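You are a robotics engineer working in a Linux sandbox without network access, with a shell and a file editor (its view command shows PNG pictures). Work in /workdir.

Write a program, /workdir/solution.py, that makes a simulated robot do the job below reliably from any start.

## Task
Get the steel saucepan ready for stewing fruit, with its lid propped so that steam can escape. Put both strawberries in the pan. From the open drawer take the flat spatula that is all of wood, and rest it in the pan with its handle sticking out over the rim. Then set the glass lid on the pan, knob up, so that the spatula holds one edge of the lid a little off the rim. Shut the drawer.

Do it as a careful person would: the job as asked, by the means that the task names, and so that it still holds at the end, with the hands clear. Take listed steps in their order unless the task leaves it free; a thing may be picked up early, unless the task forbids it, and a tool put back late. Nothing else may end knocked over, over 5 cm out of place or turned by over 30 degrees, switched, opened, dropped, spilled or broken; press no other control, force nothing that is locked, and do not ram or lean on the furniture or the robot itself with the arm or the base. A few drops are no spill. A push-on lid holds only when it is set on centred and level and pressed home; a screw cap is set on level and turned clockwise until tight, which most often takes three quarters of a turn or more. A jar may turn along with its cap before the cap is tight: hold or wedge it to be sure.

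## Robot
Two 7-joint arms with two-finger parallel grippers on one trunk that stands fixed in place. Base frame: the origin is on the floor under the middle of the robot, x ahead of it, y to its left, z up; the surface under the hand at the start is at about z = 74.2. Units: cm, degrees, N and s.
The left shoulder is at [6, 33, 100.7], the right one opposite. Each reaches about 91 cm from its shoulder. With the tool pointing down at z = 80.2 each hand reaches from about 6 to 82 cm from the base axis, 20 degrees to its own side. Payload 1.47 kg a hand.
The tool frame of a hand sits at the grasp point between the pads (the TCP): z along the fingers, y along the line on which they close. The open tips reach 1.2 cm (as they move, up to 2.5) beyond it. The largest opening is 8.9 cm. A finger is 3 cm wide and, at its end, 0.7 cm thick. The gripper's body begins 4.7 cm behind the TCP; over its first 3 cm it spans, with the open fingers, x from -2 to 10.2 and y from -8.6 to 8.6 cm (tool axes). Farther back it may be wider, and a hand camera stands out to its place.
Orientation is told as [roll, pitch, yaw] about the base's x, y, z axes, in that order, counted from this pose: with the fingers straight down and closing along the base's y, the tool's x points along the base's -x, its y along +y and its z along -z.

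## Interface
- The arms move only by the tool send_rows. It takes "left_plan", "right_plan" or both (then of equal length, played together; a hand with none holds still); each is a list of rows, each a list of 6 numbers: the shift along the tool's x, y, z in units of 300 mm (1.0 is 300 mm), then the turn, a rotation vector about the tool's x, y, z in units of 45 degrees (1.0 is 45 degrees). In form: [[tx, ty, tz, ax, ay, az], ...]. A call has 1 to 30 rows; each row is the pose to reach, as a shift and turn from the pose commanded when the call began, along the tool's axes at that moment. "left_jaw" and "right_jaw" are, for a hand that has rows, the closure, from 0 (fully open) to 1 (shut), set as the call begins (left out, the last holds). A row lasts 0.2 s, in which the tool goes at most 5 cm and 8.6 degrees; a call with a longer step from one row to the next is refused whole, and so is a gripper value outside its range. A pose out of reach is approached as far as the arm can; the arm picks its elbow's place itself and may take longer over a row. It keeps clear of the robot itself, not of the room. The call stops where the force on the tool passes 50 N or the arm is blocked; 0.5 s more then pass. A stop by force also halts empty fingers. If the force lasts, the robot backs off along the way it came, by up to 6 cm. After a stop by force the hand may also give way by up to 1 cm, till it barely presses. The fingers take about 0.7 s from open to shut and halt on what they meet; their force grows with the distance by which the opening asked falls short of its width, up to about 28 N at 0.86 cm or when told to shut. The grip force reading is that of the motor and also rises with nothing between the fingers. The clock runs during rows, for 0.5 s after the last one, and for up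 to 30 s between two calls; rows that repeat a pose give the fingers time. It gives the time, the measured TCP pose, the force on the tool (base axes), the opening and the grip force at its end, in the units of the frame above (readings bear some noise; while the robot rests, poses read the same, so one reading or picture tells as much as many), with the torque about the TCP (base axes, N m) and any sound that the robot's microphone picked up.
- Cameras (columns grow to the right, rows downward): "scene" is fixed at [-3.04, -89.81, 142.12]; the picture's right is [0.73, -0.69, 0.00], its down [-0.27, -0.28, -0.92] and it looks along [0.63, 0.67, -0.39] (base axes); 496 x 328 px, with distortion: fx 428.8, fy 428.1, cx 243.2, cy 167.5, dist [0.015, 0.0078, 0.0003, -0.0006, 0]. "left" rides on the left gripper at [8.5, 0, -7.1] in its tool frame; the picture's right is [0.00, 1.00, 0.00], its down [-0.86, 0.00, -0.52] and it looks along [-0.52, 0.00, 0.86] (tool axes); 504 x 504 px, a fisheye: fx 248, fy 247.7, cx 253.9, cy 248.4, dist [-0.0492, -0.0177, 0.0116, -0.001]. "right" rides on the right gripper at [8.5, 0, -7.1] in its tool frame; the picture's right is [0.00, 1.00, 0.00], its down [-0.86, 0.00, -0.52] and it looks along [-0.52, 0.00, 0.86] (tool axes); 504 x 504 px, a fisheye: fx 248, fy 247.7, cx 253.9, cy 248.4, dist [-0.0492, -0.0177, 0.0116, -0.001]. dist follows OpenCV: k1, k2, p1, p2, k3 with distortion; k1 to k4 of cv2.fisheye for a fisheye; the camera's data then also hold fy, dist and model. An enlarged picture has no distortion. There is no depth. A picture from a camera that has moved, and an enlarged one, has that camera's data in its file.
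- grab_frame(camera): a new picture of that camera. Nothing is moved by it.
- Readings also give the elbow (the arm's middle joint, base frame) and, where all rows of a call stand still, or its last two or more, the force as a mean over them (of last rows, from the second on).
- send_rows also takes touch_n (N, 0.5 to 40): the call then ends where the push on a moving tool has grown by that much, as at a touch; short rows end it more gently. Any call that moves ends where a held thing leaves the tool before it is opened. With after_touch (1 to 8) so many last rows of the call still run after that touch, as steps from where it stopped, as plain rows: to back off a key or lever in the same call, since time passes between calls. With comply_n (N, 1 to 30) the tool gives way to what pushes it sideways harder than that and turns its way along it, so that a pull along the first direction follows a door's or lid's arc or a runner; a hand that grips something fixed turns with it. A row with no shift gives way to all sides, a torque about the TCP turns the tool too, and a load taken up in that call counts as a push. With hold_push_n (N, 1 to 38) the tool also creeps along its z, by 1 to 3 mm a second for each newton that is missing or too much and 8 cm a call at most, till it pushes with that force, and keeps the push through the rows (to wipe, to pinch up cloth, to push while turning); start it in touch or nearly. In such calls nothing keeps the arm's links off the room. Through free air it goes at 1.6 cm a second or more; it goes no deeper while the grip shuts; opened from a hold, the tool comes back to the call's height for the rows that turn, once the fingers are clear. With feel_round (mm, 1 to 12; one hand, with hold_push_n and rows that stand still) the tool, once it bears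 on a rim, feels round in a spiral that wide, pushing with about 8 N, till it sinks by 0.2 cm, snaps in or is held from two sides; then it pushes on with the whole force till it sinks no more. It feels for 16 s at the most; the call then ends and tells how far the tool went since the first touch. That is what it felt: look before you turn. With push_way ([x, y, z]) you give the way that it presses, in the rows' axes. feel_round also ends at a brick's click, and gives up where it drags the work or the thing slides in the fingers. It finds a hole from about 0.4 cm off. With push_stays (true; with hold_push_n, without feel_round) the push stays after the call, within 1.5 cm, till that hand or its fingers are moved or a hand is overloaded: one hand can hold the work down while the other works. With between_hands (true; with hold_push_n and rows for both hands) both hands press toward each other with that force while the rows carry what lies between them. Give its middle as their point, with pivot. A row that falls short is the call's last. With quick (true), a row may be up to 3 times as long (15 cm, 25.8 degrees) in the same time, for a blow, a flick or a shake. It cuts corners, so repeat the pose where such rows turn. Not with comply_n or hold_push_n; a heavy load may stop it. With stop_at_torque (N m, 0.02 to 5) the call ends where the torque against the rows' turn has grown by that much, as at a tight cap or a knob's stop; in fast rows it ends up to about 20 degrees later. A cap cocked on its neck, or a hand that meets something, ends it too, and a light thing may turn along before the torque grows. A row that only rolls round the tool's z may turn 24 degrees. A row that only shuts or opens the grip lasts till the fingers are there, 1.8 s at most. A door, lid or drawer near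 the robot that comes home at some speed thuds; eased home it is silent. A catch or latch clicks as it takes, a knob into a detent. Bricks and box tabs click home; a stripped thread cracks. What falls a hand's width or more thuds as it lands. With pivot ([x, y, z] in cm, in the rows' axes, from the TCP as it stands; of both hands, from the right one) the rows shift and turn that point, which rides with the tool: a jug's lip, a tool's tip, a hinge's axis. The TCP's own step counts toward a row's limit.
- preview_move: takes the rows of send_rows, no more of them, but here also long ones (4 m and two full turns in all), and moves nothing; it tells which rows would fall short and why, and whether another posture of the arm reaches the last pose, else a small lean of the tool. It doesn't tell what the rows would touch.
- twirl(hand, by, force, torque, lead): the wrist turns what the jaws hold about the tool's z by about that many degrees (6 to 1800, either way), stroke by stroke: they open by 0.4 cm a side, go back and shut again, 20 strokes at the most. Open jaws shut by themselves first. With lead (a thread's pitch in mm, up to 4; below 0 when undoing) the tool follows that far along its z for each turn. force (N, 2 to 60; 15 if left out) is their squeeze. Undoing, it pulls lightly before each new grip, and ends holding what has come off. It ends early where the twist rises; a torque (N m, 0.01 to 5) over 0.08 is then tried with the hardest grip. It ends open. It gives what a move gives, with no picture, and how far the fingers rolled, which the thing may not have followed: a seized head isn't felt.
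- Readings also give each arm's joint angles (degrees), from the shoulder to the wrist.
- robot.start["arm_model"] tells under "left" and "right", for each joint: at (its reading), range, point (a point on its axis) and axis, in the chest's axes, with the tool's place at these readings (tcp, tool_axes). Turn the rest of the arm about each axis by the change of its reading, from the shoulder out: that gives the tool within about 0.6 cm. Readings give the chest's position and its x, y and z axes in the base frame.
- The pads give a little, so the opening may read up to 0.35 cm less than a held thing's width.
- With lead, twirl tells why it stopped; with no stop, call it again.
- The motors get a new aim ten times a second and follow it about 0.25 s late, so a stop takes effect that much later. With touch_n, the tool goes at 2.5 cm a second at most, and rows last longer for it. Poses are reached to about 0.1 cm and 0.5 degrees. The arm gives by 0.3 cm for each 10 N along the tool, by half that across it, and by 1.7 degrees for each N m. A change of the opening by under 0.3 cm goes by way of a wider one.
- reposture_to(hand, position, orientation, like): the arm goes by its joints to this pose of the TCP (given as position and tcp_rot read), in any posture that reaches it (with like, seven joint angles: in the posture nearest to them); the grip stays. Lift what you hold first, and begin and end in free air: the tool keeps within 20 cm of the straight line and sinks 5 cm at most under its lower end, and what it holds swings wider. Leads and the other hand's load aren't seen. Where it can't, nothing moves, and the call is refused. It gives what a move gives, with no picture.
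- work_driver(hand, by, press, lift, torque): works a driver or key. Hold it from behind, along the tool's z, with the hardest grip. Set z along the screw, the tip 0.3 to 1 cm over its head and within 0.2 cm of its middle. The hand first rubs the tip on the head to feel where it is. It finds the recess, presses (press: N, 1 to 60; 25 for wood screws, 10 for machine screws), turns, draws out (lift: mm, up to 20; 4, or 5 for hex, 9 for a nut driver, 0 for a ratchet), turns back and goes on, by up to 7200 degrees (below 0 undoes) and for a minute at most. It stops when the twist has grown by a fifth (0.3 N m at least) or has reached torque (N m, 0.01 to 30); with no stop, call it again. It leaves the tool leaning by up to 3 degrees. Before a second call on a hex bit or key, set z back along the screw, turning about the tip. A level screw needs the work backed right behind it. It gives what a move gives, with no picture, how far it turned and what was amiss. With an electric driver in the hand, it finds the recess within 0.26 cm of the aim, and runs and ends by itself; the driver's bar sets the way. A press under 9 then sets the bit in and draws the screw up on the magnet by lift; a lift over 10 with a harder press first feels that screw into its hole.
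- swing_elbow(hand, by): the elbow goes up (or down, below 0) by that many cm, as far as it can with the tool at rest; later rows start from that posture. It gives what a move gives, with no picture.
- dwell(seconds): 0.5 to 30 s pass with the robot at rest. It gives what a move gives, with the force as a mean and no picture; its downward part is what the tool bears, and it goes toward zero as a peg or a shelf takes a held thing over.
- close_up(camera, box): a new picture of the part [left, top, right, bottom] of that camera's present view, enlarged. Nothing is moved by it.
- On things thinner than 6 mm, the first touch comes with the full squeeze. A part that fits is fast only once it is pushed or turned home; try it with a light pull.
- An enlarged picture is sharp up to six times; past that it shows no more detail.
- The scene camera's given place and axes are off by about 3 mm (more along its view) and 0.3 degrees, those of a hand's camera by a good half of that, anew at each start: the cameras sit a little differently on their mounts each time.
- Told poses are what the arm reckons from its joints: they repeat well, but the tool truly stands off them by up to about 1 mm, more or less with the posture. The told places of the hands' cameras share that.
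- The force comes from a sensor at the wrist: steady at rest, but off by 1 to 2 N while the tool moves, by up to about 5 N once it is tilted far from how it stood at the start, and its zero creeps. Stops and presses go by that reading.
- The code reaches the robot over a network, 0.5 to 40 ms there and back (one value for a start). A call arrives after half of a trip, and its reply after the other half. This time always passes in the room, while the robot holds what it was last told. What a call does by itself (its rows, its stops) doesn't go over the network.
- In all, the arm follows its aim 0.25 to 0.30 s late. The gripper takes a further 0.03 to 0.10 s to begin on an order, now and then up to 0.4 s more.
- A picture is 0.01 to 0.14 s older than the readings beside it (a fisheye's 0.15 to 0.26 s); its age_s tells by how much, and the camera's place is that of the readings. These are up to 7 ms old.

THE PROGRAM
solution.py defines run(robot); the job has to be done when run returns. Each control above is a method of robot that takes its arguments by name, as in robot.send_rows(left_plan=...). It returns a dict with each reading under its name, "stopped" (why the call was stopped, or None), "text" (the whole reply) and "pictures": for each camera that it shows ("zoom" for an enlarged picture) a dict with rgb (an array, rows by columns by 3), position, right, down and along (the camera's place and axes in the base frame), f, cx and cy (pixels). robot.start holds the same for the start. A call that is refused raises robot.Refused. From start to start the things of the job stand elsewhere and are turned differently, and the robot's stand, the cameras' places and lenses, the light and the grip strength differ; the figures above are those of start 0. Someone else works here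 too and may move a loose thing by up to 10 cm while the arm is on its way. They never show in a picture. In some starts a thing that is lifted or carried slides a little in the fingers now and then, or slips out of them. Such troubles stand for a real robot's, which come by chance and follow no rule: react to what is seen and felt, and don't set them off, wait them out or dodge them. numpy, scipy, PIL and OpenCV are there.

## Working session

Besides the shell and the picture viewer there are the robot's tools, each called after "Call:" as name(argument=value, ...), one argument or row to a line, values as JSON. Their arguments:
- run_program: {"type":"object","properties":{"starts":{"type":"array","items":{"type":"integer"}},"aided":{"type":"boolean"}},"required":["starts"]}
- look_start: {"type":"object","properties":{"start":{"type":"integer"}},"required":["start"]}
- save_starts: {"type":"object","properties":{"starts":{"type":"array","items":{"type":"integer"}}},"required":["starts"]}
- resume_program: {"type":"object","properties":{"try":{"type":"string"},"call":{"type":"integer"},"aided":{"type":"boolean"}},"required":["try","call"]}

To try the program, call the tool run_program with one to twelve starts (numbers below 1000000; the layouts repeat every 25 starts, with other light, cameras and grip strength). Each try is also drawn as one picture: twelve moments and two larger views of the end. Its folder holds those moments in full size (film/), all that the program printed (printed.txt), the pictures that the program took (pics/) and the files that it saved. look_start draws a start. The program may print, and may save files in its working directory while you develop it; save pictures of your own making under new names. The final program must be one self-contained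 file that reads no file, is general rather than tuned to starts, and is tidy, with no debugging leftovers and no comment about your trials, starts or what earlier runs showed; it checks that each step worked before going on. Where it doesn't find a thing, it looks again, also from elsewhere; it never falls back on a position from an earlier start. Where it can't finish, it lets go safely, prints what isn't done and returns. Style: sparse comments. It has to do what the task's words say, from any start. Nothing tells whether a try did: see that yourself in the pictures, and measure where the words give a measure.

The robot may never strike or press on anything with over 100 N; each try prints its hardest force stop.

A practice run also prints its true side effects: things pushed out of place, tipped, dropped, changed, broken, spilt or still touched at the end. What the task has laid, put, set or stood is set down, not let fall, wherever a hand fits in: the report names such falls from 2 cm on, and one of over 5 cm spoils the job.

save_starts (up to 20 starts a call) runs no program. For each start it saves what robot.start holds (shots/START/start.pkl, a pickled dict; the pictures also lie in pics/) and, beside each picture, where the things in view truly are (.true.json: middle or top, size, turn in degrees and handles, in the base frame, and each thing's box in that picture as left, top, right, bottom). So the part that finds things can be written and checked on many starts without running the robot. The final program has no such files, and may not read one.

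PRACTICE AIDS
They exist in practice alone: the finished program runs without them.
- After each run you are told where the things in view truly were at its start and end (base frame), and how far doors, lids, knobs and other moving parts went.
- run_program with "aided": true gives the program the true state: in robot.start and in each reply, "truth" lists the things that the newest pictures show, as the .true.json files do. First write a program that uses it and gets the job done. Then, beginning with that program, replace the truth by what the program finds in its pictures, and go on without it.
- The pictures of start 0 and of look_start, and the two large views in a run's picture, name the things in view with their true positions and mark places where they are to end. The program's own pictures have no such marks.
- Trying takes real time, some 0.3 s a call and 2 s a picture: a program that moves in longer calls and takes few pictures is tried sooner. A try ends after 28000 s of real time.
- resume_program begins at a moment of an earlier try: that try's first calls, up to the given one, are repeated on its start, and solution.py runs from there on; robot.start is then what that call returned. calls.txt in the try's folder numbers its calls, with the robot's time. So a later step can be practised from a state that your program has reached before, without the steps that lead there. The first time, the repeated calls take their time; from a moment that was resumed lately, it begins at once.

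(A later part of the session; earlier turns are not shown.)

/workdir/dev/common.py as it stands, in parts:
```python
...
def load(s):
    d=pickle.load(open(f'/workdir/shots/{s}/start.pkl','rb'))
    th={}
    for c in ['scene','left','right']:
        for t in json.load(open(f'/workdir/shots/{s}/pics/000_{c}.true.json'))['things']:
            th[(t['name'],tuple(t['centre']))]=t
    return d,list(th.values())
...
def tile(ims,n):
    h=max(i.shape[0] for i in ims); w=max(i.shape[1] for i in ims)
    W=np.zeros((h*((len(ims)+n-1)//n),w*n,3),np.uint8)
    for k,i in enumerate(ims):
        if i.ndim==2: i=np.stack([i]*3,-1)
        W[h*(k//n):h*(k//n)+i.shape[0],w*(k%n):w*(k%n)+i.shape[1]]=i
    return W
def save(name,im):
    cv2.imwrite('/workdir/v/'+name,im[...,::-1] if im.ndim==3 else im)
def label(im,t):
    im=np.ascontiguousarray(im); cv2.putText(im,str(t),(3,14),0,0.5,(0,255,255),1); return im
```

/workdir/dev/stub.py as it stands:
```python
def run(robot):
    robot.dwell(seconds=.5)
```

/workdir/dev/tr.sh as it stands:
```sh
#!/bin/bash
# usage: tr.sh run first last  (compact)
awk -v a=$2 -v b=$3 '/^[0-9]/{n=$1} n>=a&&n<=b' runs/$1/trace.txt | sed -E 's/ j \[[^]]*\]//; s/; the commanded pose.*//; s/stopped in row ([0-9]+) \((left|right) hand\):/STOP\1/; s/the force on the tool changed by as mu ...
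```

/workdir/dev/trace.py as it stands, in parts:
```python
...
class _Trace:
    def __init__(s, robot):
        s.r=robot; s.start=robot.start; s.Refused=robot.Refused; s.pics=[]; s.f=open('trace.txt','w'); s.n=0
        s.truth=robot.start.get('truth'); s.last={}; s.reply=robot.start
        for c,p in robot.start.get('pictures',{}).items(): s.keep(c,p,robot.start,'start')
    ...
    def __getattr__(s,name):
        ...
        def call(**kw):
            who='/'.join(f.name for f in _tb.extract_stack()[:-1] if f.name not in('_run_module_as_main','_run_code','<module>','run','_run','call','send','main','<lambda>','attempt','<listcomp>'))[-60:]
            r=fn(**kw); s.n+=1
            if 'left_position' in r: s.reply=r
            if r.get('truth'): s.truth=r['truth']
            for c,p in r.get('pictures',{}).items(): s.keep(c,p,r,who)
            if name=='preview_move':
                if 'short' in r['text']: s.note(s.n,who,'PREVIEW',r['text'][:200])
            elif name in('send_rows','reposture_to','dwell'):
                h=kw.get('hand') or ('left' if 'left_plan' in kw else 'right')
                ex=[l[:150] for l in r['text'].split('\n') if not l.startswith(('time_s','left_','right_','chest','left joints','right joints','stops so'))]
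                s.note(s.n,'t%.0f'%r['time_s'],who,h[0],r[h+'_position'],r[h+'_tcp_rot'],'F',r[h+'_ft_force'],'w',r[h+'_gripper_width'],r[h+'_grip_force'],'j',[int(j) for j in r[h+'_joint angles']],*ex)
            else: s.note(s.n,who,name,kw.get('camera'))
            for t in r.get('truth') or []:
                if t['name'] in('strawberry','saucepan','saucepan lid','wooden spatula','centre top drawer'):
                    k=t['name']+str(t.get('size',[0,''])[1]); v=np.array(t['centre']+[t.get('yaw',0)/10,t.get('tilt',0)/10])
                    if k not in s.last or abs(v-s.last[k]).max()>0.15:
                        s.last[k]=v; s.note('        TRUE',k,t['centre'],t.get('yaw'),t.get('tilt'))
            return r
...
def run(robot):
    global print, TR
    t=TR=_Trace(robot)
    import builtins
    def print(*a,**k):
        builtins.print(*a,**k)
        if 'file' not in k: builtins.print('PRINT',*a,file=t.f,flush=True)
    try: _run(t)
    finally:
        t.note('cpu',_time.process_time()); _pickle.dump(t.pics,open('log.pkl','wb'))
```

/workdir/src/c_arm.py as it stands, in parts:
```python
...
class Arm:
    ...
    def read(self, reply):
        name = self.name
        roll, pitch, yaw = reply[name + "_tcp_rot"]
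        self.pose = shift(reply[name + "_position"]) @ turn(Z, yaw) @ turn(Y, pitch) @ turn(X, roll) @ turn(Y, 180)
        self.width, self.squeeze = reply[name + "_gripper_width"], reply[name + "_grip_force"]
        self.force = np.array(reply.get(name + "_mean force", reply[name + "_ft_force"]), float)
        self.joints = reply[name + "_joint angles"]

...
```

```bash
cd /workdir && dev/tr.sh 010_start16 45 58 150;  dev/tr.sh 010_start16 75 82 150; python - <<'E'
import sys; sys.path.insert(0,'dev')
from common import *
L=pickle.load(open('runs/010_start16/log.pkl','rb'))
ims=[label(cv2.imdecode(e['pic']['rgb'],1)[150:400,130:380].repeat(2,0).repeat(2,1),e['n']) for e in L if 45<e['n']<83]
save('a.png',tile(ims,2))
E
```

```text
46 t68 berry/pick/travel/move l [73.43,34.84,100.8] [-0.1,15.0,-117.3] F [-0.2,0.2,0.2] w 5.63 0.1
47 berry/pick/look grab_frame left
48 t70 berry/pick/move l [73.98,35.9,95.2] [-0.1,15.0,-117.4] F [0.1,-0.1,0.0] w 5.63 0.1
49 t71 berry/pick/feel l [74.1,36.17,94.09] [-0.1,15.0,-117.4] F [-0.4,0.0,0.2] w 5.63 0.0
50 berry/pick/look grab_frame left
51 t72 berry/pick/grip l [74.1,36.17,94.09] [-0.1,15.0,-117.4] F [-0.2,-0.1,0.2] w 4.03 0.0
52 t74 berry/pick/grip l [74.1,36.17,94.09] [-0.1,15.0,-117.4] F [0.0,0.0,-0.1] w 3.87 0.1
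53 t75 berry/pick/grip l [74.1,36.17,94.09] [-0.1,15.0,-117.4] F [-0.1,-0.1,0.0] w 3.68 0.1
54 t76 berry/pick/grip l [74.1,36.17,94.09] [-0.1,15.0,-117.4] F [-0.4,0.1,0.0] w 3.47 0.1
  TRUE strawberry3.2 [74.4,36.2,92.3] 86.0 21
55 t77 berry/pick/grip l [74.1,36.17,94.09] [-0.1,15.0,-117.4] F [-0.1,0.2,0.1] w 3.28 0.5
56 t79 berry/pick/grip l [74.1,36.16,94.11] [-0.1,15.0,-117.4] F [0.0,0.1,0.0] w 3.17 1.0 STOP1 left-tool
57 t80 berry/pick/grip l [74.1,36.16,94.11] [-0.1,15.0,-117.4] F [-0.1,0.2,0.1] w 3.17 0.6
58 t80 berry/pick/grip l [74.1,36.16,94.11] [-0.1,15.0,-117.4] F [-0.1,0.3,-0.1] w 3.17 1.1
75 t97 berry/pick/grip l [74.11,36.15,94.14] [0.0,15.0,-117.4] F [-0.4,0.2,0.1] w 2.91 1.9
76 t98 berry/pick/move l [73.69,35.39,98.02] [0.0,15.0,-117.4] F [-0.1,-0.1,-0.4] w 2.91 1.3
  TRUE strawberry3.2 [74.1,35.4,96.2] 86.0 21
78 t101 berry/look_at/travel/move l [69.87,5.11,112.98] [0.2,38.0,156.5] F [-0.2,-0.1,0.1] w 2.91 1.4
  TRUE strawberry3.2 [70.6,4.4,111.4] 5.0 44
79 berry/look_at/look grab_frame left
PRINT fall 3.5
81 t104 berry/travel/move l [76.94,2.11,105.19] [-0.1,29.8,156.4] F [0.3,0.0,0.1] w 2.91 1.2
  TRUE strawberry3.2 [77.5,1.5,103.5] 2.0 36
82 berry/look grab_frame left
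```

View /workdir/v/a.png

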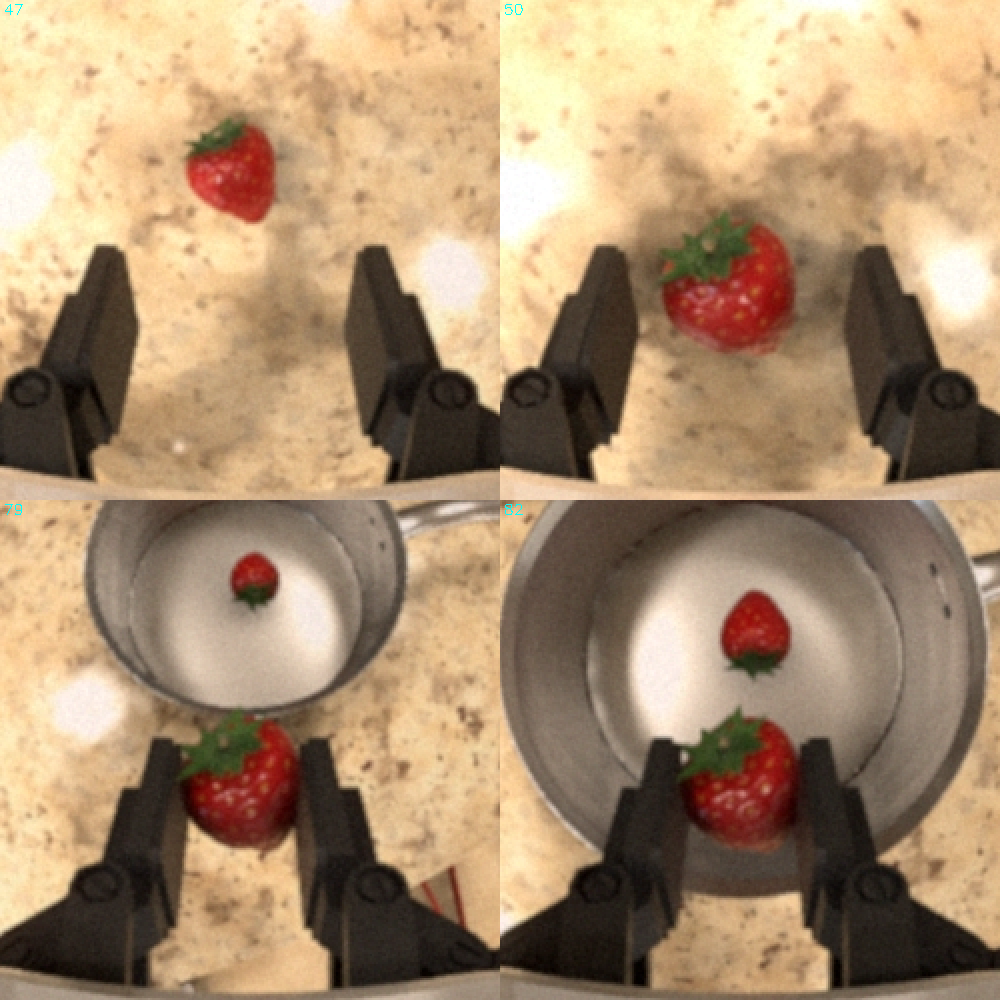

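```bash
cd /workdir && sed -n 54,72p runs/010_start16/calls.txt | awk '{printf "%s:%s ",$1,$2}'; echo; sed -n 56,63p runs/006_start17/calls.txt | awk '{printf "%s:%s ",$1,$2}'; echo; grep -n -i -E "grip|jaw| w " runs/004_start14/printed.txt runs/005_start14/printed.txt | cut -c1-200 | head -20
cat > solution.py <<'E'
def run(robot):
    t=[robot.start['time_s']]
    def g(w,rows=1):
        r=robot.send_rows(left_plan=[[0]*6]*rows,left_jaw=1-w/8.87)
        print('%.2f>%.2f/%.1f(%.2f)%s'%(w,r['left_gripper_width'],r['left_grip_force'],r['time_s']-t[0],'!' if r['stopped'] else ''),end=' '); t[0]=r['time_s']; return r
    for step in (0.02,0.04,0.06,0.09):
        w=6.0; g(7); g(w)
        for i in range(12): w-=step; g(w)
        print()
    for i in range(8): g(5.6); g(5.0)
    print()
    for i in range(6): g(5.31); g(5.0)
E
```

```text
54:76.1 55:77.4 56:79.0 57:79.8 58:80.5 59:81.2 60:82.0 61:82.7 62:83.5 63:84.2 64:86.1 65:87.4 66:88.5 67:89.8 68:90.5 69:91.3 70:92.9 71:93.6 72:94.3 
56:69.2 57:70.6 58:72.2 59:74.2 60:75.8 61:77.5 62:78.5 63:79.7 
runs/004_start14/printed.txt:6:left_gripper_width: 8.87
runs/004_start14/printed.txt:7:left_grip_force: 0.1
runs/004_start14/printed.txt:14:right_gripper_width: 8.87
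runs/004_start14/printed.txt:15:right_grip_force: 0.1
runs/004_start14/printed.txt:20:go left [ 50.  55. 112.] -> [ 50.02  55.02 112.01] [0.0, -0.3, -179.7] F [0.8 0.2 0.3] w 8.87 0.1 None t 3.8 [-40.7, 4.3, 15.0, 86.8, -1.2, 89.3, -25.4]
runs/004_start14/printed.txt:21:go left [ 50.  55. 112.] -> [ 50.    54.98 111.91] [0.0, 0.1, 174.1] F [ 0.3  0.3 -0.3] w 8.87 0.2 None t 4.6 [-40.9, 3.9, 15.0, 87.5, -0.9, 88.7, -31.8]
runs/004_start14/printed.txt:22:go left [ 50.  55. 112.] -> [ 50.    55.   112.03] [0.0, 0.1, 174.1] F [ 0.4  0.2 -0.4] w 8.87 0.3 None t 5.4 [-40.9, 3.9, 15.0, 87.3, -0.9, 88.8, -31.7]
runs/004_start14/printed.txt:23:jaw 0 8.87 0.0 [ 0.2  0.5 -0.3] None 6.2
runs/004_start14/printed.txt:24:jaw 1 0.0 22.5 [ 0.3  0.2 -0.4] None 7.6
runs/004_start14/printed.txt:25:go left [ 50.  55. 112.] -> [ 50.01  54.99 112.01] [0.1, 0.1, 179.8] F [0.2 0.  0.1] w 0.0 23.0 None t 8.4 [-40.6, 3.9, 14.7, 87.3, -0.9, 88.8, -26.1]
runs/004_start14/printed.txt:26:go left [ 50.  55. 112.] -> [ 49.97  55.09 112.04] [0.0, 0.0, 84.4] F [ 0.3  0.1 -0.2] w 0.0 22.1 None t 11.4 [-41.3, 4.0, 15.5, 87.2, -1.1, 88.9, -121.5]
runs/004_start14/printed.txt:27:go left [ 50.  55. 112.] -> [ 50.01  54.91 112.02] [0.0, 0.0, 83.9] F [ 0.4  0.3 -0.4] w 0.0 22.3 None t 12.2 [-41.2, 3.9, 15.6, 87.4, -1.1, 88.9, -121.8]
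runs/004_start14/printed.txt:28:jaw 0 8.87 0.0 [ 0.4  0.2 -0.2] None 13.8
runs/004_start14/printed.txt:29:jaw 0.5 4.39 0.0 [-0.1 -0.1 -0.3] None 15.0
runs/004_start14/printed.txt:30:jaw 0.62 3.43 0.0 [ 0.3 -0.1 -0.3] None 16.0
runs/004_start14/printed.txt:31:jaw 0.8 1.84 0.1 [ 0.4  0.1 -0.6] None 17.3
runs/004_start14/printed.txt:32:jaw 1 0.0 21.0 [ 0.3 -0.1 -0.3] None 18.3
runs/004_start14/printed.txt:33:go left [ 50.  55. 112.] -> [ 50.01  55.03 111.97] [0.0, -0.2, -180.0] F [ 0.1  0.  -0.2] w 0.0 21.2 None t 21.6 [-36.9, 4.1, 10.9, 87.0, -0.9, 89.1, -25.9]
runs/004_start14/printed.txt:34:go left [ 50.  55. 112.] -> [ 49.98  55.02 112.  ] [0.1, 0.0, -95.6] F [0.3 0.  0. ] w 0.0 21.4 None t 24.3 [-33.3, 3.8, 7.0, 87.4, -0.5, 88.8, 58.1]
runs/004_start14/printed.txt:35:go left [ 50.  55. 112.] -> [ 49.99  54.93 111.98] [0.0, 0.0, -95.7] F [ 0.  -0.4  0. ] w 0.0 21.1 None t 25.1 [-33.3, 3.7, 7.1, 87.4, -0.5, 88.8, 58.1]
```

Call:
resume_program(
  try="010_start16",
  call=50,
)

```text
start 16: the program ran to its end; ended at 152 s after 84 calls; force stops 0; side effects: none; picture: runs/016_start16/film.png
truly, at the start (base frame, cm): strawberry middle [70.9, 15.8, 92.6], turned 86.0 degrees; saucepan middle [80.8, -8.3, 95.9], turned -97.0 degrees; strawberry middle [74.2, 36.3, 92.3], turned 87.0 degrees; wooden spatula middle [59.8, -30.7, 74.8], turned -5.0 degrees; centre top drawer middle [50.7, -0.7, 76.5], slid to 30.0 (shut 0.0, open 46.0); saucepan lid middle [67.8, -47.8, 93.9], turned 95.0 degrees
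truly, at the end (base frame, cm): saucepan middle [80.8, -8.3, 95.9], turned -97.0 degrees; strawberry middle [74.2, 36.3, 92.3], turned 87.0 degrees; wooden spatula middle [59.8, -30.7, 74.8], turned -5.0 degrees; centre top drawer middle [50.7, -0.7, 76.5], slid to 30.0 (shut 0.0, open 46.0); saucepan lid middle [67.8, -47.8, 93.9], turned 95.0 degrees; cereal bowl middle [97.0, 26.2, 94.4], turned -90.0 degrees; turner middle [54.0, 30.0, 75.2], turned 0.0 degrees; whisk middle [54.0, 20.0, 76.9], turned 0.0 degrees; slotted spoon middle [54.0, 2.0, 75.4], turned 0.0 degrees
truly, parts that move: centre top drawer slides from 0 (shut) to 460 (open) mm: 300 at the start, 300 to 300 on the way, 300 at the end; portable cooktop heat dial turns from 210 (shut) to 0 (open) degrees: 210 at the start, 210 to 210 on the way, 210 at the end; blender speed dial turns from 0 (shut) to 120 (open) degrees: 0 at the start, 0 to 0 on the way, 0 at the end
7.00>7.04/0.1(0.90) 6.00>6.05/0.0(1.00) 5.98>6.05/0.0(0.70) 5.96>6.05/0.1(0.80) 5.94>5.95/0.1(1.20) 5.92>5.95/0.0(0.80) 5.90>5.95/0.0(0.70) 5.88>5.95/0.3(0.70) 5.86>5.95/0.0(0.80) 5.84>5.84/0.2(1.30) 5.82>5.84/0.0(0.70) 5.80>5.84/0.0(0.70) 5.78>5.84/0.0(0.80) 5.76>5.84/0.1(0.70) 
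7.00>7.04/0.0(1.00) 6.00>5.95/0.0(0.90) 5.96>5.95/0.1(0.70) 5.92>5.95/0.1(0.80) 5.88>5.95/0.1(0.70) 5.84>5.89/0.1(1.30) 5.80>5.89/0.1(0.70) 5.76>5.76/0.1(1.30) 5.72>5.76/0.1(0.70) 5.68>5.76/0.0(0.80) 5.64>5.76/0.0(0.70) 5.60>5.57/0.0(1.30) 5.56>5.57/0.1(0.70) 5.52>5.57/0.2(0.80) 
7.00>6.96/0.1(0.90) 6.00>5.95/0.1(1.00) 5.94>5.95/0.1(0.70) 5.88>5.95/0.1(0.70) 5.82>5.89/0.1(1.30) 5.76>5.79/0.1(1.30) 5.70>5.79/0.0(0.70) 5.64>5.68/0.0(1.30) 5.58>5.63/0.1(1.30) 5.52>5.47/0.0(1.20) 5.46>5.47/0.0(0.80) 5.40>5.47/0.0(0.70) 5.34>5.41/0.0(1.30) 5.28>5.28/0.0(1.30) 
7.00>7.01/0.0(0.90) 6.00>6.00/0.0(0.90) 5.91>6.00/0.1(0.80) 5.82>5.79/0.1(1.30) 5.73>5.79/0.0(0.70) 5.64>5.60/0.0(1.30) 5.55>5.60/0.1(0.70) 5.46>5.47/0.0(1.30) 5.37>5.31/0.0(1.20) 5.28>5.31/0.1(0.80) 5.19>5.15/0.0(1.20) 5.10>5.15/0.0(0.80) 5.01>4.99/0.1(1.30) 4.92>4.99/0.1(0.70) 
5.60>5.60/0.1(1.10) 5.00>4.99/0.1(1.00) 5.60>5.60/0.1(0.90) 5.00>4.99/0.1(1.00) 5.60>5.60/0.0(0.90) 5.00>4.99/0.1(0.90) 5.60>5.60/0.0(1.00) 5.00>4.99/0.0(0.90) 5.60>5.60/0.1(1.00) 5.00>4.99/0.1(0.90) 5.60>5.60/0.0(1.00) 5.00>4.99/0.1(0.90) 5.60>5.60/0.0(0.90) 5.00>4.99/0.1(1.00) 5.60>5.60/0.0(0.90) 5.00>4.99/0.1(0.90) 
5.31>5.28/0.0(1.30) 5.00>4.99/0.0(1.30) 5.31>5.28/0.0(0.70) 5.00>4.99/0.0(0.80) 5.31>5.28/0.1(1.20) 5.00>4.99/0.0(1.30) 5.31>5.28/0.1(1.30) 5.00>4.99/0.0(0.70) 5.31>5.28/0.1(1.30) 5.00>4.99/0.0(0.70) 5.31>5.28/0.1(1.30) 5.00>4.99/0.0(1.30)
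```

```bash
cd /workdir && cat > solution.py <<'E'
def run(robot):
    t=[robot.start['time_s']]
    def g(w,rows=1):
        r=robot.send_rows(left_plan=[[0]*6]*rows,left_jaw=1-w/8.87)
        d=[robot.dwell(seconds=.5) for _ in range(4)]
        print('%.2f>%.2f/%.1f,%.1f(%.1f)%s'%(w,d[-1]['left_gripper_width'],r['left_grip_force'],sum(x['left_grip_force'] for x in d)/4,r['time_s']-t[0],'!' if r['stopped'] else ''),end=' '); t[0]=d[-1]['time_s']; return r
    w=3.5; g(w)
    for i in range(36): w-=0.025; g(w)
E
```

```text
(no output)
```

Call:
resume_program(
  try="010_start16",
  call=50,
)

```text
start 16: the program ran to its end; ended at 252 s after 185 calls; force stops 0; side effects: strawberry is still touched; picture: runs/017_start16/film.png
truly, at the start (base frame, cm): strawberry middle [70.9, 15.8, 92.6], turned 86.0 degrees; saucepan middle [80.8, -8.3, 95.9], turned -97.0 degrees; strawberry middle [74.2, 36.3, 92.3], turned 87.0 degrees; wooden spatula middle [59.8, -30.7, 74.8], turned -5.0 degrees; centre top drawer middle [50.7, -0.7, 76.5], slid to 30.0 (shut 0.0, open 46.0); saucepan lid middle [67.8, -47.8, 93.9], turned 95.0 degrees
truly, at the end (base frame, cm): saucepan middle [80.8, -8.3, 95.9], turned -97.0 degrees; strawberry middle [74.5, 36.2, 92.3], turned 86.0 degrees; wooden spatula middle [59.8, -30.7, 74.8], turned -5.0 degrees; centre top drawer middle [50.7, -0.7, 76.5], slid to 30.0 (shut 0.0, open 46.0); saucepan lid middle [67.8, -47.8, 93.9], turned 95.0 degrees; cereal bowl middle [97.0, 26.2, 94.4], turned -90.0 degrees; turner middle [54.0, 30.0, 75.2], turned 0.0 degrees; whisk middle [54.0, 20.0, 76.9], turned 0.0 degrees; slotted spoon middle [54.0, 2.0, 75.4], turned 0.0 degrees
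truly, parts that move: centre top drawer slides from 0 (shut) to 460 (open) mm: 300 at the start, 300 to 300 on the way, 300 at the end
3.50>3.55/0.1,0.1(0.9) 3.48>3.55/0.0,0.1(0.7) 3.45>3.47/0.1,0.1(1.2) 3.43>3.47/0.1,0.1(0.7) 3.40>3.47/0.0,0.1(0.8) 3.38>3.47/0.1,0.1(0.8) 3.35>3.36/0.0,0.1(1.3) 3.33>3.36/0.1,0.1(0.8) 3.30>3.36/0.1,0.1(0.8) 3.28>3.36/0.1,0.1(0.7) 3.25>3.28/0.3,0.2(1.2) 3.23>3.28/0.2,0.2(0.7) 3.20>3.28/0.3,0.4(0.7) 3.18>3.28/0.1,0.5(0.8) 3.15>3.23/0.6,1.2(1.5) 3.13>3.23/1.2,1.3(0.7)! 3.10>3.23/1.2,1.4(0.7) 3.08>3.23/1.4,1.3(0.7) 3.05>3.17/2.9,3.1(1.0) 3.03>3.17/2.9,3.0(0.8) 3.00>3.17/3.4,3.2(0.7) 2.98>3.17/2.7,3.4(0.7) 2.95>3.17/2.8,3.2(0.7) 2.93>3.17/2.8,3.0(0.8) 2.90>3.17/4.5,4.5(1.0) 2.88>3.17/4.2,4.4(0.7) 2.85>3.12/6.7,6.7(1.3) 2.83>3.12/6.5,6.6(0.8) 2.80>3.12/6.7,6.6(0.7) 2.78>3.12/6.8,6.9(0.7) 2.75>3.12/6.2,6.7(0.8) 2.73>3.12/6.8,6.5(0.8) 2.70>3.07/9.6,9.8(1.3) 2.68>3.07/9.0,9.7(0.8) 2.65>3.07/9.9,9.8(0.8) 2.63>3.07/9.5,9.8(0.7) 2.60>3.07/9.5,9.3(0.7)
```

```bash
cd /workdir && cat > solution.py <<'E'
def run(robot):
    r=robot.start
    print(r['left_gripper_width'],r['left_grip_force'],r['text'].split('\n')[-2:])
    for i in range(4):
        r=robot.dwell(seconds=.5); print(r['left_gripper_width'],r['left_grip_force'])
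E
```

```text
(no output)
```

Call:
resume_program(
  try="010_start16",
  call=64,
)

```text
start 16: the program ran to its end; ended at 90 s after 4 calls; force stops 0; side effects: strawberry broken; strawberry is still touched; picture: runs/018_start16/film.png
truly, at the start (base frame, cm): strawberry middle [70.9, 15.8, 92.6], turned 86.0 degrees; saucepan middle [80.8, -8.3, 95.9], turned -97.0 degrees; strawberry middle [74.2, 36.3, 92.3], turned 87.0 degrees; wooden spatula middle [59.8, -30.7, 74.8], turned -5.0 degrees; centre top drawer middle [50.7, -0.7, 76.5], slid to 30.0 (shut 0.0, open 46.0); saucepan lid middle [67.8, -47.8, 93.9], turned 95.0 degrees
truly, at the end (base frame, cm): saucepan middle [80.8, -8.3, 95.9], turned -97.0 degrees; strawberry middle [74.5, 36.1, 92.3], turned 86.0 degrees; wooden spatula middle [59.8, -30.7, 74.8], turned -5.0 degrees; centre top drawer middle [50.7, -0.7, 76.5], slid to 30.0 (shut 0.0, open 46.0); saucepan lid middle [67.8, -47.8, 93.9], turned 95.0 degrees; cereal bowl middle [97.0, 26.2, 94.4], turned -90.0 degrees; turner middle [54.0, 30.0, 75.2], turned 0.0 degrees; whisk middle [54.0, 20.0, 76.9], turned 0.0 degrees; slotted spoon middle [54.0, 2.0, 75.4], turned 0.0 degrees
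truly, parts that move: centre top drawer slides from 0 (shut) to 460 (open) mm: 300 at the start, 300 to 300 on the way, 300 at the end
3.47 0.3 ['chest axes: [[1.0, 0.0, 0.0], [0.0, 1.0, 0.0], [0.0, 0.0, 1.0]]', 'stopped in row 1 (left hand): the held thing left the tool; the commanded pose is now the measured one']
3.04 0.4
3.04 0.9
3.04 0.6
3.04 1.3
```

```bash
cd /workdir && grep -n -E "3\.[0-9]+ [0-9]+\.[0-9]" runs/005_start14/printed.txt | cut -c1-140 | head -24; grep -n -B2 -A12 "jaw" dev/m.py | head -40
```

```text
72:jaw 0.572 3.88 1.7 [-2.5 -2.3  8.4] None 82.3
73:jaw 0.583 3.88 1.8 [-2.5 -2.2  8. ] None 83.1
74:jaw 0.594 3.71 2.3 [-1.5 -1.7  9.1] None 84.4
75:jaw 0.605 3.4 2.9 [-1.5 -1.2 10.2] None 85.4
76:jaw 0.617 3.6 2.8 [-3.1 -1.7  9.1] None 86.7
77:jaw 0.628 3.47 2.2 [-2.4 -1.1  9.6] None 87.7
78:jaw 0.639 3.37 4.2 [-1.2 -0.3  9.5] None 88.5
79:jaw 0.651 3.37 4.3 [-1.2 -0.5  9.7] None 89.2
80:jaw 0.662 3.23 4.4 [-0.3 -0.2  9.4] None 90.2
81:jaw 0.673 3.16 6.0 [-1.1 -0.7 10.4] None 91.2
82:jaw 0.684 3.13 7.3 [-1.8 -1.  10.5] None 91.9
83:jaw 0.696 3.09 10.4 [-1.6 -0.7 10.6] None 92.7
107:go left [78.06 39.8  98.26] -> [77.95 39.85 97.3 ] [-14.8, 13.1, 131.4] F [ 0.2  0.  -0.4] w 3.09 9.4 None t 94.3 [-2.3, 37.2, -5.4, 70.
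108:go left [78.06 39.8  93.26] -> [78.1  39.86 94.21] [-14.9, 13.3, 131.3] F [-3.9  0.  10.6] w 3.09 10.5 None t 95.9 [-2.4, 38.4, -5.0, 73
```

```bash
cd /workdir && cat > solution.py <<'E'
def run(robot):
    t=[robot.start['time_s']]
    def g(w,show=True):
        r=robot.send_rows(left_plan=[[0]*6],left_jaw=1-w/8.87)
        d=[robot.dwell(seconds=.5) for _ in range(3 if show else 1)]
        if show: print('%.2f>%.2f/%.1f(%.1f)%s'%(w,d[-1]['left_gripper_width'],sum(x['left_grip_force'] for x in d)/3,r['time_s']-t[0],'!' if r['stopped'] else ''),end=' ')
        t[0]=d[-1]['time_s']; return r
    for w in (3.3,3.2,3.15,3.1,3.05,3.0,2.95,2.9,2.85,2.8,2.7,2.6,2.5,2.4):
        for k in range(4): g(4.6,False); g(w)
        print()
E
```

```text
(no output)
```

Call:
resume_program(
  try="010_start16",
  call=50,
)

```text
start 16: the program ran to its end; ended at 407 s after 336 calls; force stops 0; side effects: strawberry broken; strawberry is still touched; picture: runs/019_start16/film.png
truly, at the start (base frame, cm): strawberry middle [70.9, 15.8, 92.6], turned 86.0 degrees; saucepan middle [80.8, -8.3, 95.9], turned -97.0 degrees; strawberry middle [74.2, 36.3, 92.3], turned 87.0 degrees; wooden spatula middle [59.8, -30.7, 74.8], turned -5.0 degrees; centre top drawer middle [50.7, -0.7, 76.5], slid to 30.0 (shut 0.0, open 46.0); saucepan lid middle [67.8, -47.8, 93.9], turned 95.0 degrees
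truly, at the end (base frame, cm): saucepan middle [80.8, -8.3, 95.9], turned -97.0 degrees; strawberry middle [74.5, 36.2, 92.3], turned 87.0 degrees; wooden spatula middle [59.8, -30.7, 74.8], turned -5.0 degrees; centre top drawer middle [50.7, -0.7, 76.5], slid to 30.0 (shut 0.0, open 46.0); saucepan lid middle [67.8, -47.8, 93.9], turned 95.0 degrees; cereal bowl middle [97.0, 26.2, 94.4], turned -90.0 degrees; turner middle [54.0, 30.0, 75.2], turned 0.0 degrees; whisk middle [54.0, 20.0, 76.9], turned 0.0 degrees; slotted spoon middle [54.0, 2.0, 75.4], turned 0.0 degrees
truly, parts that move: centre top drawer slides from 0 (shut) to 460 (open) mm: 300 at the start, 300 to 300 on the way, 300 at the end
3.30>3.28/0.3(1.0) 3.30>3.28/0.4(0.9) 3.30>3.28/0.3(1.1) 3.30>3.28/0.1(0.9) 
3.20>3.23/1.0(1.0) 3.20>3.23/0.7(1.0) 3.20>3.28/0.8(0.9) 3.20>3.23/1.3(0.9) 
3.15>3.20/1.9(0.9) 3.15>3.20/0.6(1.0) 3.15>3.17/1.5(1.0) 3.15>3.20/1.0(0.9) 
3.10>3.17/1.7(0.9) 3.10>3.17/2.4(0.9) 3.10>3.17/0.7(1.0) 3.10>3.17/0.4(1.0) 
3.05>3.12/1.4(0.9) 3.05>3.12/0.8(0.9) 3.05>3.12/1.6(0.9) 3.05>3.12/0.8(1.0) 
3.00>3.12/1.5(1.0) 3.00>3.07/2.1(0.9) 3.00>3.07/2.3(0.9) 3.00>3.04/0.1(0.9) 
2.95>3.01/1.7(1.0) 2.95>3.04/0.6(1.0) 2.95>3.04/0.2(0.9) 2.95>3.01/1.2(0.9) 
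2.90>2.96/2.2(0.9) 2.90>2.96/0.6(1.0) 2.90>2.91/0.9(1.0) 2.90>2.96/0.9(0.9) 
2.85>2.91/1.5(0.9) 2.85>2.91/1.3(1.8)! 2.85>2.91/0.9(0.9) 2.85>2.88/1.4(0.9) 
2.80>2.88/2.1(0.9) 2.80>2.88/0.6(1.0) 2.80>2.88/0.4(0.9) 2.80>2.85/1.4(0.9) 
2.70>2.80/2.0(0.9) 2.70>2.80/2.2(1.1) 2.70>2.80/2.6(1.0) 2.70>2.80/2.6(0.9) 
2.60>2.75/4.2(0.9) 2.60>2.75/3.5(0.9) 2.60>2.80/2.9(1.0) 2.60>2.75/4.3(1.0) 
2.50>2.75/5.0(0.9) 2.50>2.75/5.4(0.9) 2.50>2.75/5.4(0.9) 2.50>2.75/5.5(0.9) 
2.40>2.72/7.4(1.0) 2.40>2.72/7.0(1.6) 2.40>2.72/7.0(1.7) 2.40>2.72/6.6(0.9)
```

```bash
cd /workdir && cat > solution.py <<'E'
def run(robot):
    t=[robot.start['time_s']]
    def g(w,show=True):
        r=robot.send_rows(left_plan=[[0]*6],left_jaw=1-w/8.87)
        d=[robot.dwell(seconds=.5) for _ in range(3 if show else 1)]
        f=sum(x['left_grip_force'] for x in d)/len(d)
        if show: print('%.2f>%.2f/%.1f(%.1f)%s'%(w,d[-1]['left_gripper_width'],f,r['time_s']-t[0],'!' if r['stopped'] else ''),end=' ')
        t[0]=d[-1]['time_s']; return d[-1]['left_gripper_width'],f
    for k in range(9):
        g(4.2,False); w,f=g(3.45,False)
        while f<0.3: w,f=g(w-0.12)
        g(w-0.34)
        print()
E
```

```text
(no output)
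```

Call:
resume_program(
  try="010_start16",
  call=50,
)

```text
start 16: the program did not end by itself; ended at 37639 s after 39848 calls; force stops 0; side effects: none; picture: runs/020_start16/film.png
truly, at the start (base frame, cm): strawberry middle [70.9, 15.8, 92.6], turned 86.0 degrees; saucepan middle [80.8, -8.3, 95.9], turned -97.0 degrees; strawberry middle [74.2, 36.3, 92.3], turned 87.0 degrees; wooden spatula middle [59.8, -30.7, 74.8], turned -5.0 degrees; centre top drawer middle [50.7, -0.7, 76.5], slid to 30.0 (shut 0.0, open 46.0); saucepan lid middle [67.8, -47.8, 93.9], turned 95.0 degrees
truly, at the end (base frame, cm): saucepan middle [80.8, -8.3, 95.9], turned -97.0 degrees; strawberry middle [74.5, 36.1, 92.3], turned 86.0 degrees; wooden spatula middle [59.8, -30.7, 74.8], turned -5.0 degrees; centre top drawer middle [50.7, -0.7, 76.5], slid to 30.0 (shut 0.0, open 46.0); saucepan lid middle [67.8, -47.8, 93.9], turned 95.0 degrees; cereal bowl middle [97.0, 26.2, 94.4], turned -90.0 degrees; turner middle [54.0, 30.0, 75.2], turned 0.0 degrees; whisk middle [54.0, 20.0, 76.9], turned 0.0 degrees; slotted spoon middle [54.0, 2.0, 75.4], turned 0.0 degrees
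truly, parts that move: centre top drawer slides from 0 (shut) to 460 (open) mm: 300 at the start, 300 to 300 on the way, 300 at the end
3/0.0(0.7) 3.21>3.33/0.0(0.8) 3.21>3.33/0.1(0.7) 3.21>3.33/0.1(0.7) 3.21>3.33/0.0(0.7) 3.21>3.33/0.0(0.8) 3.21>3.33/0.0(0.7) 3.21>3.33/0.1(0.7) 3.21>3.33/0.1(0.8) 3.21>3.33/0.1(0.7) 3.21>3.33/0.1(0.7) 3.21>3.33/0.0(0.8) 3.21>3.33/0.1(0.8) 3.21>3.33/0.0(0.7) 3.21>3.33/0.0(0.8) 3.21>3.33/0.1(0.8) 3.21>3.33/0.1(0.7) 3.21>3.33/0.0(0.7) 3.21>3.33/0.1(0.8) 3.21>3.33/0.1(0.7) 3.21>3.33/0.1(0.7) 3.21>3.33/0.1(0.8) 3.21>3.33/0.0(0.8) 3.21>3.33/0.1(0.7) 3.21>3.33/0.1(0.7) 3.21>3.33/0.1(0.8) 3.21>3.33/0.1(0.7) 3.21>3.33/0.0(0.7) 3.21>3.33/0.0(0.8) 3.21>3.33/0.1(0.7) 3.21>3.33/0.0(0.7) 3.21>3.33/0.1(0.8) 3.21>3.33/0.0(0.7) 3.21>3.33/0.1(0.7) 3.21>3.33/0.1(0.8) 3.21>3.33/0.1(0.8) 3.21>3.33/0.1(0.7) 3.21>3.33/0.1(0.7) 3.21>3.33/0.0(0.8) 3.21>3.33/0.1(0.7) 3.21>3.33/0.1(0.7) 3.21>3.33/0.1(0.8) 3.21>3.33/0.1(0.8) 3.21>3.33/0.1(0.7) 3.21>3.33/0.0(0.8) 3.21>3.33/0.1(0.8) 3.21>3.33/0.0(0.7) 3.21>3.33/0.0(0.7) 3.21>3.33/0.1(0.8) 3.21>3.33/0.1(0.7) 3.21>3.33/0.0(0.7) 3.21>3.33/0.0(0.8) 3.21>3.33/0.1(0.7) 3.21>3.33/0.1(0.7) 3.21>3.33/0.0(0.7) 3.21>3.33/0.1(0.8) 3.21>3.33/0.1(0.7) 3.21>3.33/0.1(0.7) 3.21>3.33/0.1(0.8) 3.21>3.33/0.0(0.7) 3.21>3.33/0.1(0.7) 3.21>3.33/0.1(0.8) 3.21>3.33/0.0(0.8) 3.21>3.33/0.1(0.7) 3.21>3.33/0.0(0.8) 3.21>3.33/0.1(0.8) 3.21>3.33/0.1(0.7) 3.21>3.33/0.1(0.7) 3.21>3.33/0.1(0.8) 3.21>3.33/0.0(0.7) 3.21>3.33/0.1(0.7) 3.21>3.33/0.0(0.8) 3.21>3.33/0.0(0.7) 3.21>3.33/0.1(0.7) 3.21>3.33/0.1(0.7) 3.21>3.33/0.0(0.8) 3.21>3.33/0.0(0.7) 3.21>3.33/0.1(0.7) 3.21>3.33/0.0(0.8) 3.21>3.33/0.0(0.7) 3.21>3.33/0.1(0.7) 3.21>3.33/0.0(0.8) 3.21>3.33/0.1(0.7) 3.21>3.33/0.0(0.7) 3.21>3.33/0.0(0.7) 3.21>3.33/0.1(0.8) 3.21>3.33/0.0(0.7) 3.21>3.33/0.0(0.7)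 3.21>3.33/0.1(0.8) 3.21>3.33/0.0(0.7) 3.21>3.33/0.1(0.7) 3.21>3.33/0.1(0.8) 3.21>3.33/0.1(0.8) 3.21>3.33/0.0(0.7) 3.21>3.33/0.1(0.8) 3.21>3.33/0.0(0.8) 3.21>3.33/0.0(0.7) 3.21>3.33/0.1(0.7) 3.21>3.33/0.1(0.8) 3.21>3.33/0.1(0.7) 3.21>3.33/0.1(0.7) 3.21>3.33/0.1(0.8) 3.21>3.33/0.0(0.7) 3.21>3.33/0.1(0.7) 3.21>3.33/0.1(0.7) 3.21>3.33/0.1(0.8) 3.21>3.33/0.1(0.7) 3.21>3.33/0.0(0.7) 3.21>3.33/0.0(0.8) 3.21>3.33/0.1(0.7) 3.21>3.33/0.0(0.7) 3.21>3.33/0.1(0.8) 3.21>3.33/0.0(0.8) 3.21>3.33/0.1(0.7) 3.21>3.33/0.0(0.8) 3.21>3.33/0.1(0.8) 3.21>3.33/0.0(0.7) 3.21>3.33/0.1(0.7) 3.21>3.33/0.0(0.8) 3.21>3.33/0.1(0.7) 3.21>3.33/0.1(0.7) 3.21>3.33/0.0(0.8) 3.21>3.33/0.1(0.8) 3.21>3.33/0.1(0.7) 3.21>3.33/0.1(0.7) 3.21>3.33/0.1(0.8) 3.21>3.33/0.0(0.7) 3.21>3.33/0.0(0.7) 3.21>3.33/0.0(0.8) 3.21>3.33/0.2(0.7) 3.21>3.33/0.1(0.7) 3.21>3.33/0.1(0.8)
```

```bash
cd /workdir; head -c 1200 runs/020_start16/printed.txt; rm -rf runs/020_start16/calls.txt
```

```text
3.32>3.36/0.1(1.3) 3.24>3.28/0.4(1.3) 2.94>3.12/4.8(0.9) 
3.32>3.36/0.1(1.2) 3.24>3.28/0.4(1.2) 2.94>3.17/3.8(0.9) 
3.35>3.39/0.0(1.3) 3.27>3.28/0.1(1.3) 3.16>3.20/1.6(1.7) 2.86>3.12/4.6(1.0) 
3.32>3.33/0.0(1.3) 3.21>3.33/0.1(0.7) 3.21>3.33/0.1(0.7) 3.21>3.33/0.0(0.8) 3.21>3.33/0.0(0.8) 3.21>3.33/0.0(0.7) 3.21>3.33/0.1(0.7) 3.21>3.33/0.0(0.8) 3.21>3.33/0.1(0.7) 3.21>3.33/0.1(0.7) 3.21>3.33/0.1(0.7) 3.21>3.33/0.0(0.8) 3.21>3.33/0.1(0.7) 3.21>3.33/0.1(0.7) 3.21>3.33/0.1(0.8) 3.21>3.33/0.1(0.7) 3.21>3.33/0.1(0.7) 3.21>3.33/0.0(0.8) 3.21>3.33/0.0(0.8) 3.21>3.33/0.1(0.7) 3.21>3.33/0.0(0.8) 3.21>3.33/0.1(0.8) 3.21>3.33/0.0(0.7) 3.21>3.33/0.1(0.7) 3.21>3.33/0.1(0.8) 3.21>3.33/0.0(0.7) 3.21>3.33/0.1(0.7) 3.21>3.33/0.1(0.8) 3.21>3.33/0.1(0.7) 3.21>3.33/0.0(0.7) 3.21>3.33/0.1(0.7) 3.21>3.33/0.1(0.8) 3.21>3.33/0.0(0.7) 3.21>3.33/0.0(0.7) 3.21>3.33/0.1(0.8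) 3.21>3.33/0.0(0.7) 3.21>3.33/0.0(0.7) 3.21>3.33/0.1(0.8) 3.21>3.33/0.1(0.7) 3.21>3.33/0.0(0.7) 3.21>3.33/0.0(0.7) 3.21>3.33/0.1(0.8) 3.21>3.33/0.1(0.7) 3.21>3.33/0.1(0.7) 3.21>3.33/0.1(0.8) 3.21>3.33/0.1(0.7) 3.21>3.33/0.0(0.7) 3.21>3.33/0.1(0.8) 3.21>3.33/0.1(0.7) 3.21>3.33/0.0(0.7) 3.21>3.33/0.1(0.8) 3.21>3.33/0.1(0.8) 3.21>3.33/0.1(0.7) 
```

```bash
cd /workdir && python - <<'E'
s=open('dev/trace.py').read()
s=s.replace("            r=fn(**kw); s.n+=1\n","            if s.n>700 or _time.time()-s.t0>1500: raise SystemExit('CAP')\n            r=fn(**kw); s.n+=1\n")
s=s.replace("s.r=robot;","s.t0=_time.time(); s.r=robot;")
s=s.replace("    import builtins\n","    import builtins, signal\n    signal.alarm(1700)\n")
open('dev/trace.py','w').write(s)
E
cp dev/stub.py solution.py
dev/tr.sh 010_start21 160 175 140; echo; dev/tr.sh 010_start15 88 117 140 | grep -v grab; ls -l --time-style=full-iso runs/010*/trace.txt | awk '{print $7,$9}'
```

```text
160 t189 berry/look_at/travel/move r [67.09,-17.19,113.28] [-0.2,38.1,-165.5] F [0.6,2.2,-0.7] w 3.8 0.0
161 berry/look_at/look grab_frame right
163 t192 spatula/travel/move r [44.97,-35.83,102.17] [-0.5,5.1,179.9] F [0.0,-0.2,0.0] w 2.8 0.1
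164 spatula/look grab_frame right
PRINT grip [22.5 -0.   2. ] [ 0.  0. -1.]
166 t194 spatula/travel/move r [42.34,-37.74,86.96] [-0.2,-0.2,-176.2] F [0.0,-0.3,0.5] w 2.6 0.0
167 spatula/look grab_frame right
168 t195 spatula/move r [42.29,-37.75,78.1] [-0.2,-0.3,-176.3] F [-0.1,-0.4,0.4] w 2.6 0.0
  TRUE wooden spatula5.7 [55.6,-38.9,74.8] 3.0 20
169 t197 spatula/feel r [42.31,-37.73,77.83] [-0.1,-0.2,-176.2] F [-0.2,-0.2,0.3] w 2.6 0.1 STOP3 touch
170 t197 spatula/move r [42.3,-37.71,77.96] [-0.2,-0.2,-176.2] F [-0.1,-0.2,0.1] w 2.6 0.1
171 t198 spatula/grip r [42.3,-37.71,77.96] [-0.2,-0.2,-176.2] F [-0.1,-0.1,0.1] w 0.0 19.4
172 t204 spatula/move r [35.16,-36.7,105.24] [-0.2,-19.9,-176.1] F [-0.4,-1.4,0.0] w 0.0 19.6
173 spatula/look grab_frame right
cpu 9.307180837

89 t104 spatula/travel/move r [40.0,-15.81,101.97] [-0.1,5.3,-179.9] F [-0.1,0.0,0.2] w 2.79 0.1
PRINT slide [-0.          5.10243458  0.        ]
92 t108 spatula/travel/move r [40.89,-21.72,89.83] [0.0,0.0,-90.0] F [0.0,0.2,0.2] w 0.21 0.1
94 t110 spatula/move r [40.9,-21.59,78.97] [0.0,0.0,-90.0] F [0.3,0.0,0.1] w 0.21 0.0
95 t112 spatula/feel r [40.94,-21.67,77.79] [0.0,0.0,-90.0] F [0.3,0.1,0.2] w 0.24 0.1 STOP6 touch
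96 t116 spatula r [40.98,-16.61,77.79] [0.1,-0.2,-90.1] F [-1.8,-2.3,6.9] w 0.21 1.5
  TRUE wooden spatula5.7 [44.9,-17.1,74.8] -177.0 20
97 t118 spatula/move r [40.87,-16.58,89.6] [0.1,0.0,-90.0] F [0.4,0.2,-0.1] w 0.21 0.1
99 t121 spatula/travel/move r [39.9,-15.79,101.82] [-0.4,4.9,-180.0] F [-0.1,0.1,-0.1] w 2.79 0.0
PRINT slide [-0.         0.5254173  0.       ]
102 t124 spatula/travel/move r [42.41,-17.05,88.73] [0.0,0.2,-89.8] F [-0.1,0.0,0.4] w 0.24 0.1
104 t126 spatula/move r [42.46,-17.02,77.95] [0.0,0.2,-90.0] F [0.2,-0.1,0.0] w 0.24 0.0
105 t127 spatula/feel r [42.45,-17.03,77.79] [0.0,0.2,-90.0] F [0.0,0.4,0.2] w 0.24 0.1 STOP3 touch
106 t129 spatula r [42.55,-16.7,77.81] [0.1,0.1,-90.1] F [-0.1,-2.0,4.4] w 0.24 0.0
  TRUE wooden spatula5.7 [45.0,-16.7,74.8] -177.0 20
107 t131 spatula/move r [42.41,-16.54,89.57] [0.1,0.2,-90.0] F [-0.3,0.2,0.3] w 0.24 0.0
109 t134 spatula/travel/move r [39.97,-15.71,101.78] [0.0,4.9,-179.8] F [-0.1,0.0,0.4] w 2.85 0.0
PRINT slide [-0.         0.1254173  0.       ]
112 t138 spatula/travel/move r [42.47,-16.57,88.73] [-0.2,0.1,-89.8] F [0.2,0.1,0.1] w 0.33 0.0
114 t140 spatula/move r [42.34,-16.59,77.87] [-0.2,0.1,-89.9] F [-0.2,0.0,0.2] w 0.33 0.1
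115 t141 spatula/feel r [42.35,-16.57,77.81] [-0.2,0.1,-89.9] F [0.1,0.4,0.0] w 0.33 0.2 STOP3 touch
116 t143 spatula r [42.43,-16.53,77.76] [-0.1,0.0,-90.0] F [0.0,-1.7,3.5] w 0.0 21.1
117 t144 spatula/move r [42.57,-16.39,79.64] [0.3,0.2,-90.0] F [0.0,0.0,1.2] w 0.39 0.1 STOP3 left-tool
cpu 5.909634765
11:52:46.580108811 runs/010_start13/trace.txt
11:54:44.725157135 runs/010_start15/trace.txt
11:56:52.180116405 runs/010_start16/trace.txt
11:55:21.916113614 runs/010_start21/trace.txt
11:52:44.264108740 runs/010_start4/trace.txt
11:52:24.608108132 runs/010_start9/trace.txt
```

```bash
cd /workdir && grep -h "TRUE wooden" runs/010_start{15,21,16,4,9,13}/trace.txt | head -0; for s in 15 21 16 4 9 13; do grep -m1 "TRUE wooden" runs/010_start$s/trace.txt; done; cat dev/fake.py; python - <<'E'
import sys; sys.path.insert(0,'dev')
from common import *
for s in range(25):
    d,T=load(s)
    print(s,[(t['tilt'],t['yaw'],t['foot_top_z']) for t in T if t['name']=='wooden spatula'],end='; ')
E
```

```text
        TRUE wooden spatula5.7 [44.7, -21.3, 74.8] -174.0 0
        TRUE wooden spatula5.7 [50.0, -37.3, 74.8] 4.0 0
        TRUE wooden spatula5.7 [59.8, -30.7, 74.8] -5.0 0
        TRUE wooden spatula5.7 [53.3, -34.5, 74.8] 3.0 0
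        TRUE wooden spatula5.7 [59.0, -22.0, 74.8] 0.0 0
        TRUE wooden spatula5.7 [49.9, -30.3, 74.8] 5.0 0
import sys; sys.path.insert(0,'/workdir'); sys.path.insert(0,'/workdir/dev')
from solution import *
from common import load
import time
class R: pass
for s in range(25):
    d,th=load(s); r=R(); r.start=d; r.truth=th
    j=Job(r); T=j.true(); room=j.room; room.lid=j.lid(); t0=time.time(); out=[]
    placed=[]
    for k,o in (('strawberry3.4','strawberry3.2'),('strawberry3.2','strawberry3.4')):
        room.berries=placed or [np.array(T[o]['centre'])]
        b=vec(*T[k]['centre'][:2],92.55); g=plan_berry_grasp(j.left,b,T[k]['yaw'])
        if g is None: out.append('NOGRASP'); continue
        pose,w=g; held=(np.linalg.inv(pose)@np.append(b,1))[:3]
        rel=plan_berry_release(j.left,held,3.9,j.right.bearing(room.pan)+180)
        if rel is None: out.append('NOREL'); continue
        p=apply(rel[0][0],held[None])[0]; p[2]=92.95; placed=placed+[p]
        out.append('b lean%.0f mis%.0f fall%.1f @%s'%(np.degrees(np.arccos(-pose[2,2])),abs(wrap(2*(azimuth_of(pose[:3,0])-T[k]['yaw']))/2),rel[1],np.round((p-room.pan)[:2])))
    room.berries=placed
    g=plan_spatula_grasp(j.right,j.spat())
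    if g is None: out.append('NOSP')
    else:
        grip,c=g; a=j.right; a.aim=j.spat()@grip; a.width=1.1; a.load=apply(np.linalg.inv(grip),spatula_points())
        e=plan_drawer_exit(a,grip); rest=plan_spatula_rest(a,grip)
        out.append('sp s%.0f %s c%.0f exit%d'%(grip[0,3],np.round(grip[:2,2],2),c,e is not None))
        if rest is None:
            p=plan_spatula_regrip(a,grip)
            if p is None: out.append('NOREGRIP')
            else:
                sp=p@np.linalg.inv(grip); grip,c=plan_spatula_grasp(a,sp,60); rest=plan_spatula_rest(a,grip)
                out.append('re %s s%.0f %.2f c%.0f'%(np.round(p[:2,3]),grip[0,3],grip[0,2],c))
        if rest is not None:
            room.spatula=rest[0][0]@np.linalg.inv(grip); az=azimuth_of(room.spatula[:3,0]); out.append('az%.0f'%az)
            lid=room.lid; room.lid=None; g=plan_lid_grasp(a,lid,propped_lid(room.pan,az))
            out.append('NOLID' if g is None else 'lid%.0f'%np.degrees(np.arccos(-g[2,2])))
    print(s,' | '.join(out),'%.1fs'%(time.time()-t0))
0 [(0, -3.0, [74.2, 75.3])]; 1 [(0, 0.0, [74.2, 75.3])]; 2 [(0, 0.0, [74.2, 75.3])]; 3 [(0, 0.0, [74.2, 75.3])]; 4 [(0, 3.0, [74.2, 75.3])]; 5 [(0, 9.0, [74.2, 75.3])]; 6 [(0, 0.0, [74.2, 75.3])]; 7 [(0, 0.0, [74.2, 75.3])]; 8 [(0, 7.0, [74.2, 75.3])]; 9 [(0, 0.0, [74.2, 75.3])]; 10 [(0, 0.0, [74.2, 75.3])]; 11 [(0, 0.0, [74.2, 75.3])]; 12 [(0, 0.0, [74.2, 75.3])]; 13 [(0, 5.0, [74.2, 75.3])]; 14 [(0, -178.0, [74.2, 75.3])]; 15 [(0, -174.0, [74.2, 75.3])]; 16 [(0, -5.0, [74.2, 75.3])]; 17 [(0, -10.0, [74.2, 75.3])]; 18 [(0, -11.0, [74.2, 75.3])]; 19 [(0, 0.0, [74.2, 75.3])]; 20 [(0, 0.0, [74.2, 75.3])]; 21 [(0, 4.0, [74.2, 75.3])]; 22 [(0, 0.0, [74.2, 75.3])]; 23 [(0, -173.0, [74.2, 75.3])]; 24 [(0, -5.0, [74.2, 75.3])]; 
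```

```bash
cd /workdir && python - <<'E'
import sys; sys.path.insert(0,'dev')
from common import *
L=pickle.load(open('runs/010_start16/log.pkl','rb'))
sel=[e for e in L if e['cam'] in('left','right') and e['n']>0 and not 30<e['n']<85]
ims=[label(cv2.resize(cv2.imdecode(e['pic']['rgb'],1),(320,320),interpolation=cv2.INTER_AREA),str(e['n'])+e['who'][:12]) for e in sel]
print(len(ims)); save('a.png',tile(ims[:20],5))
E
```

```text
23
```

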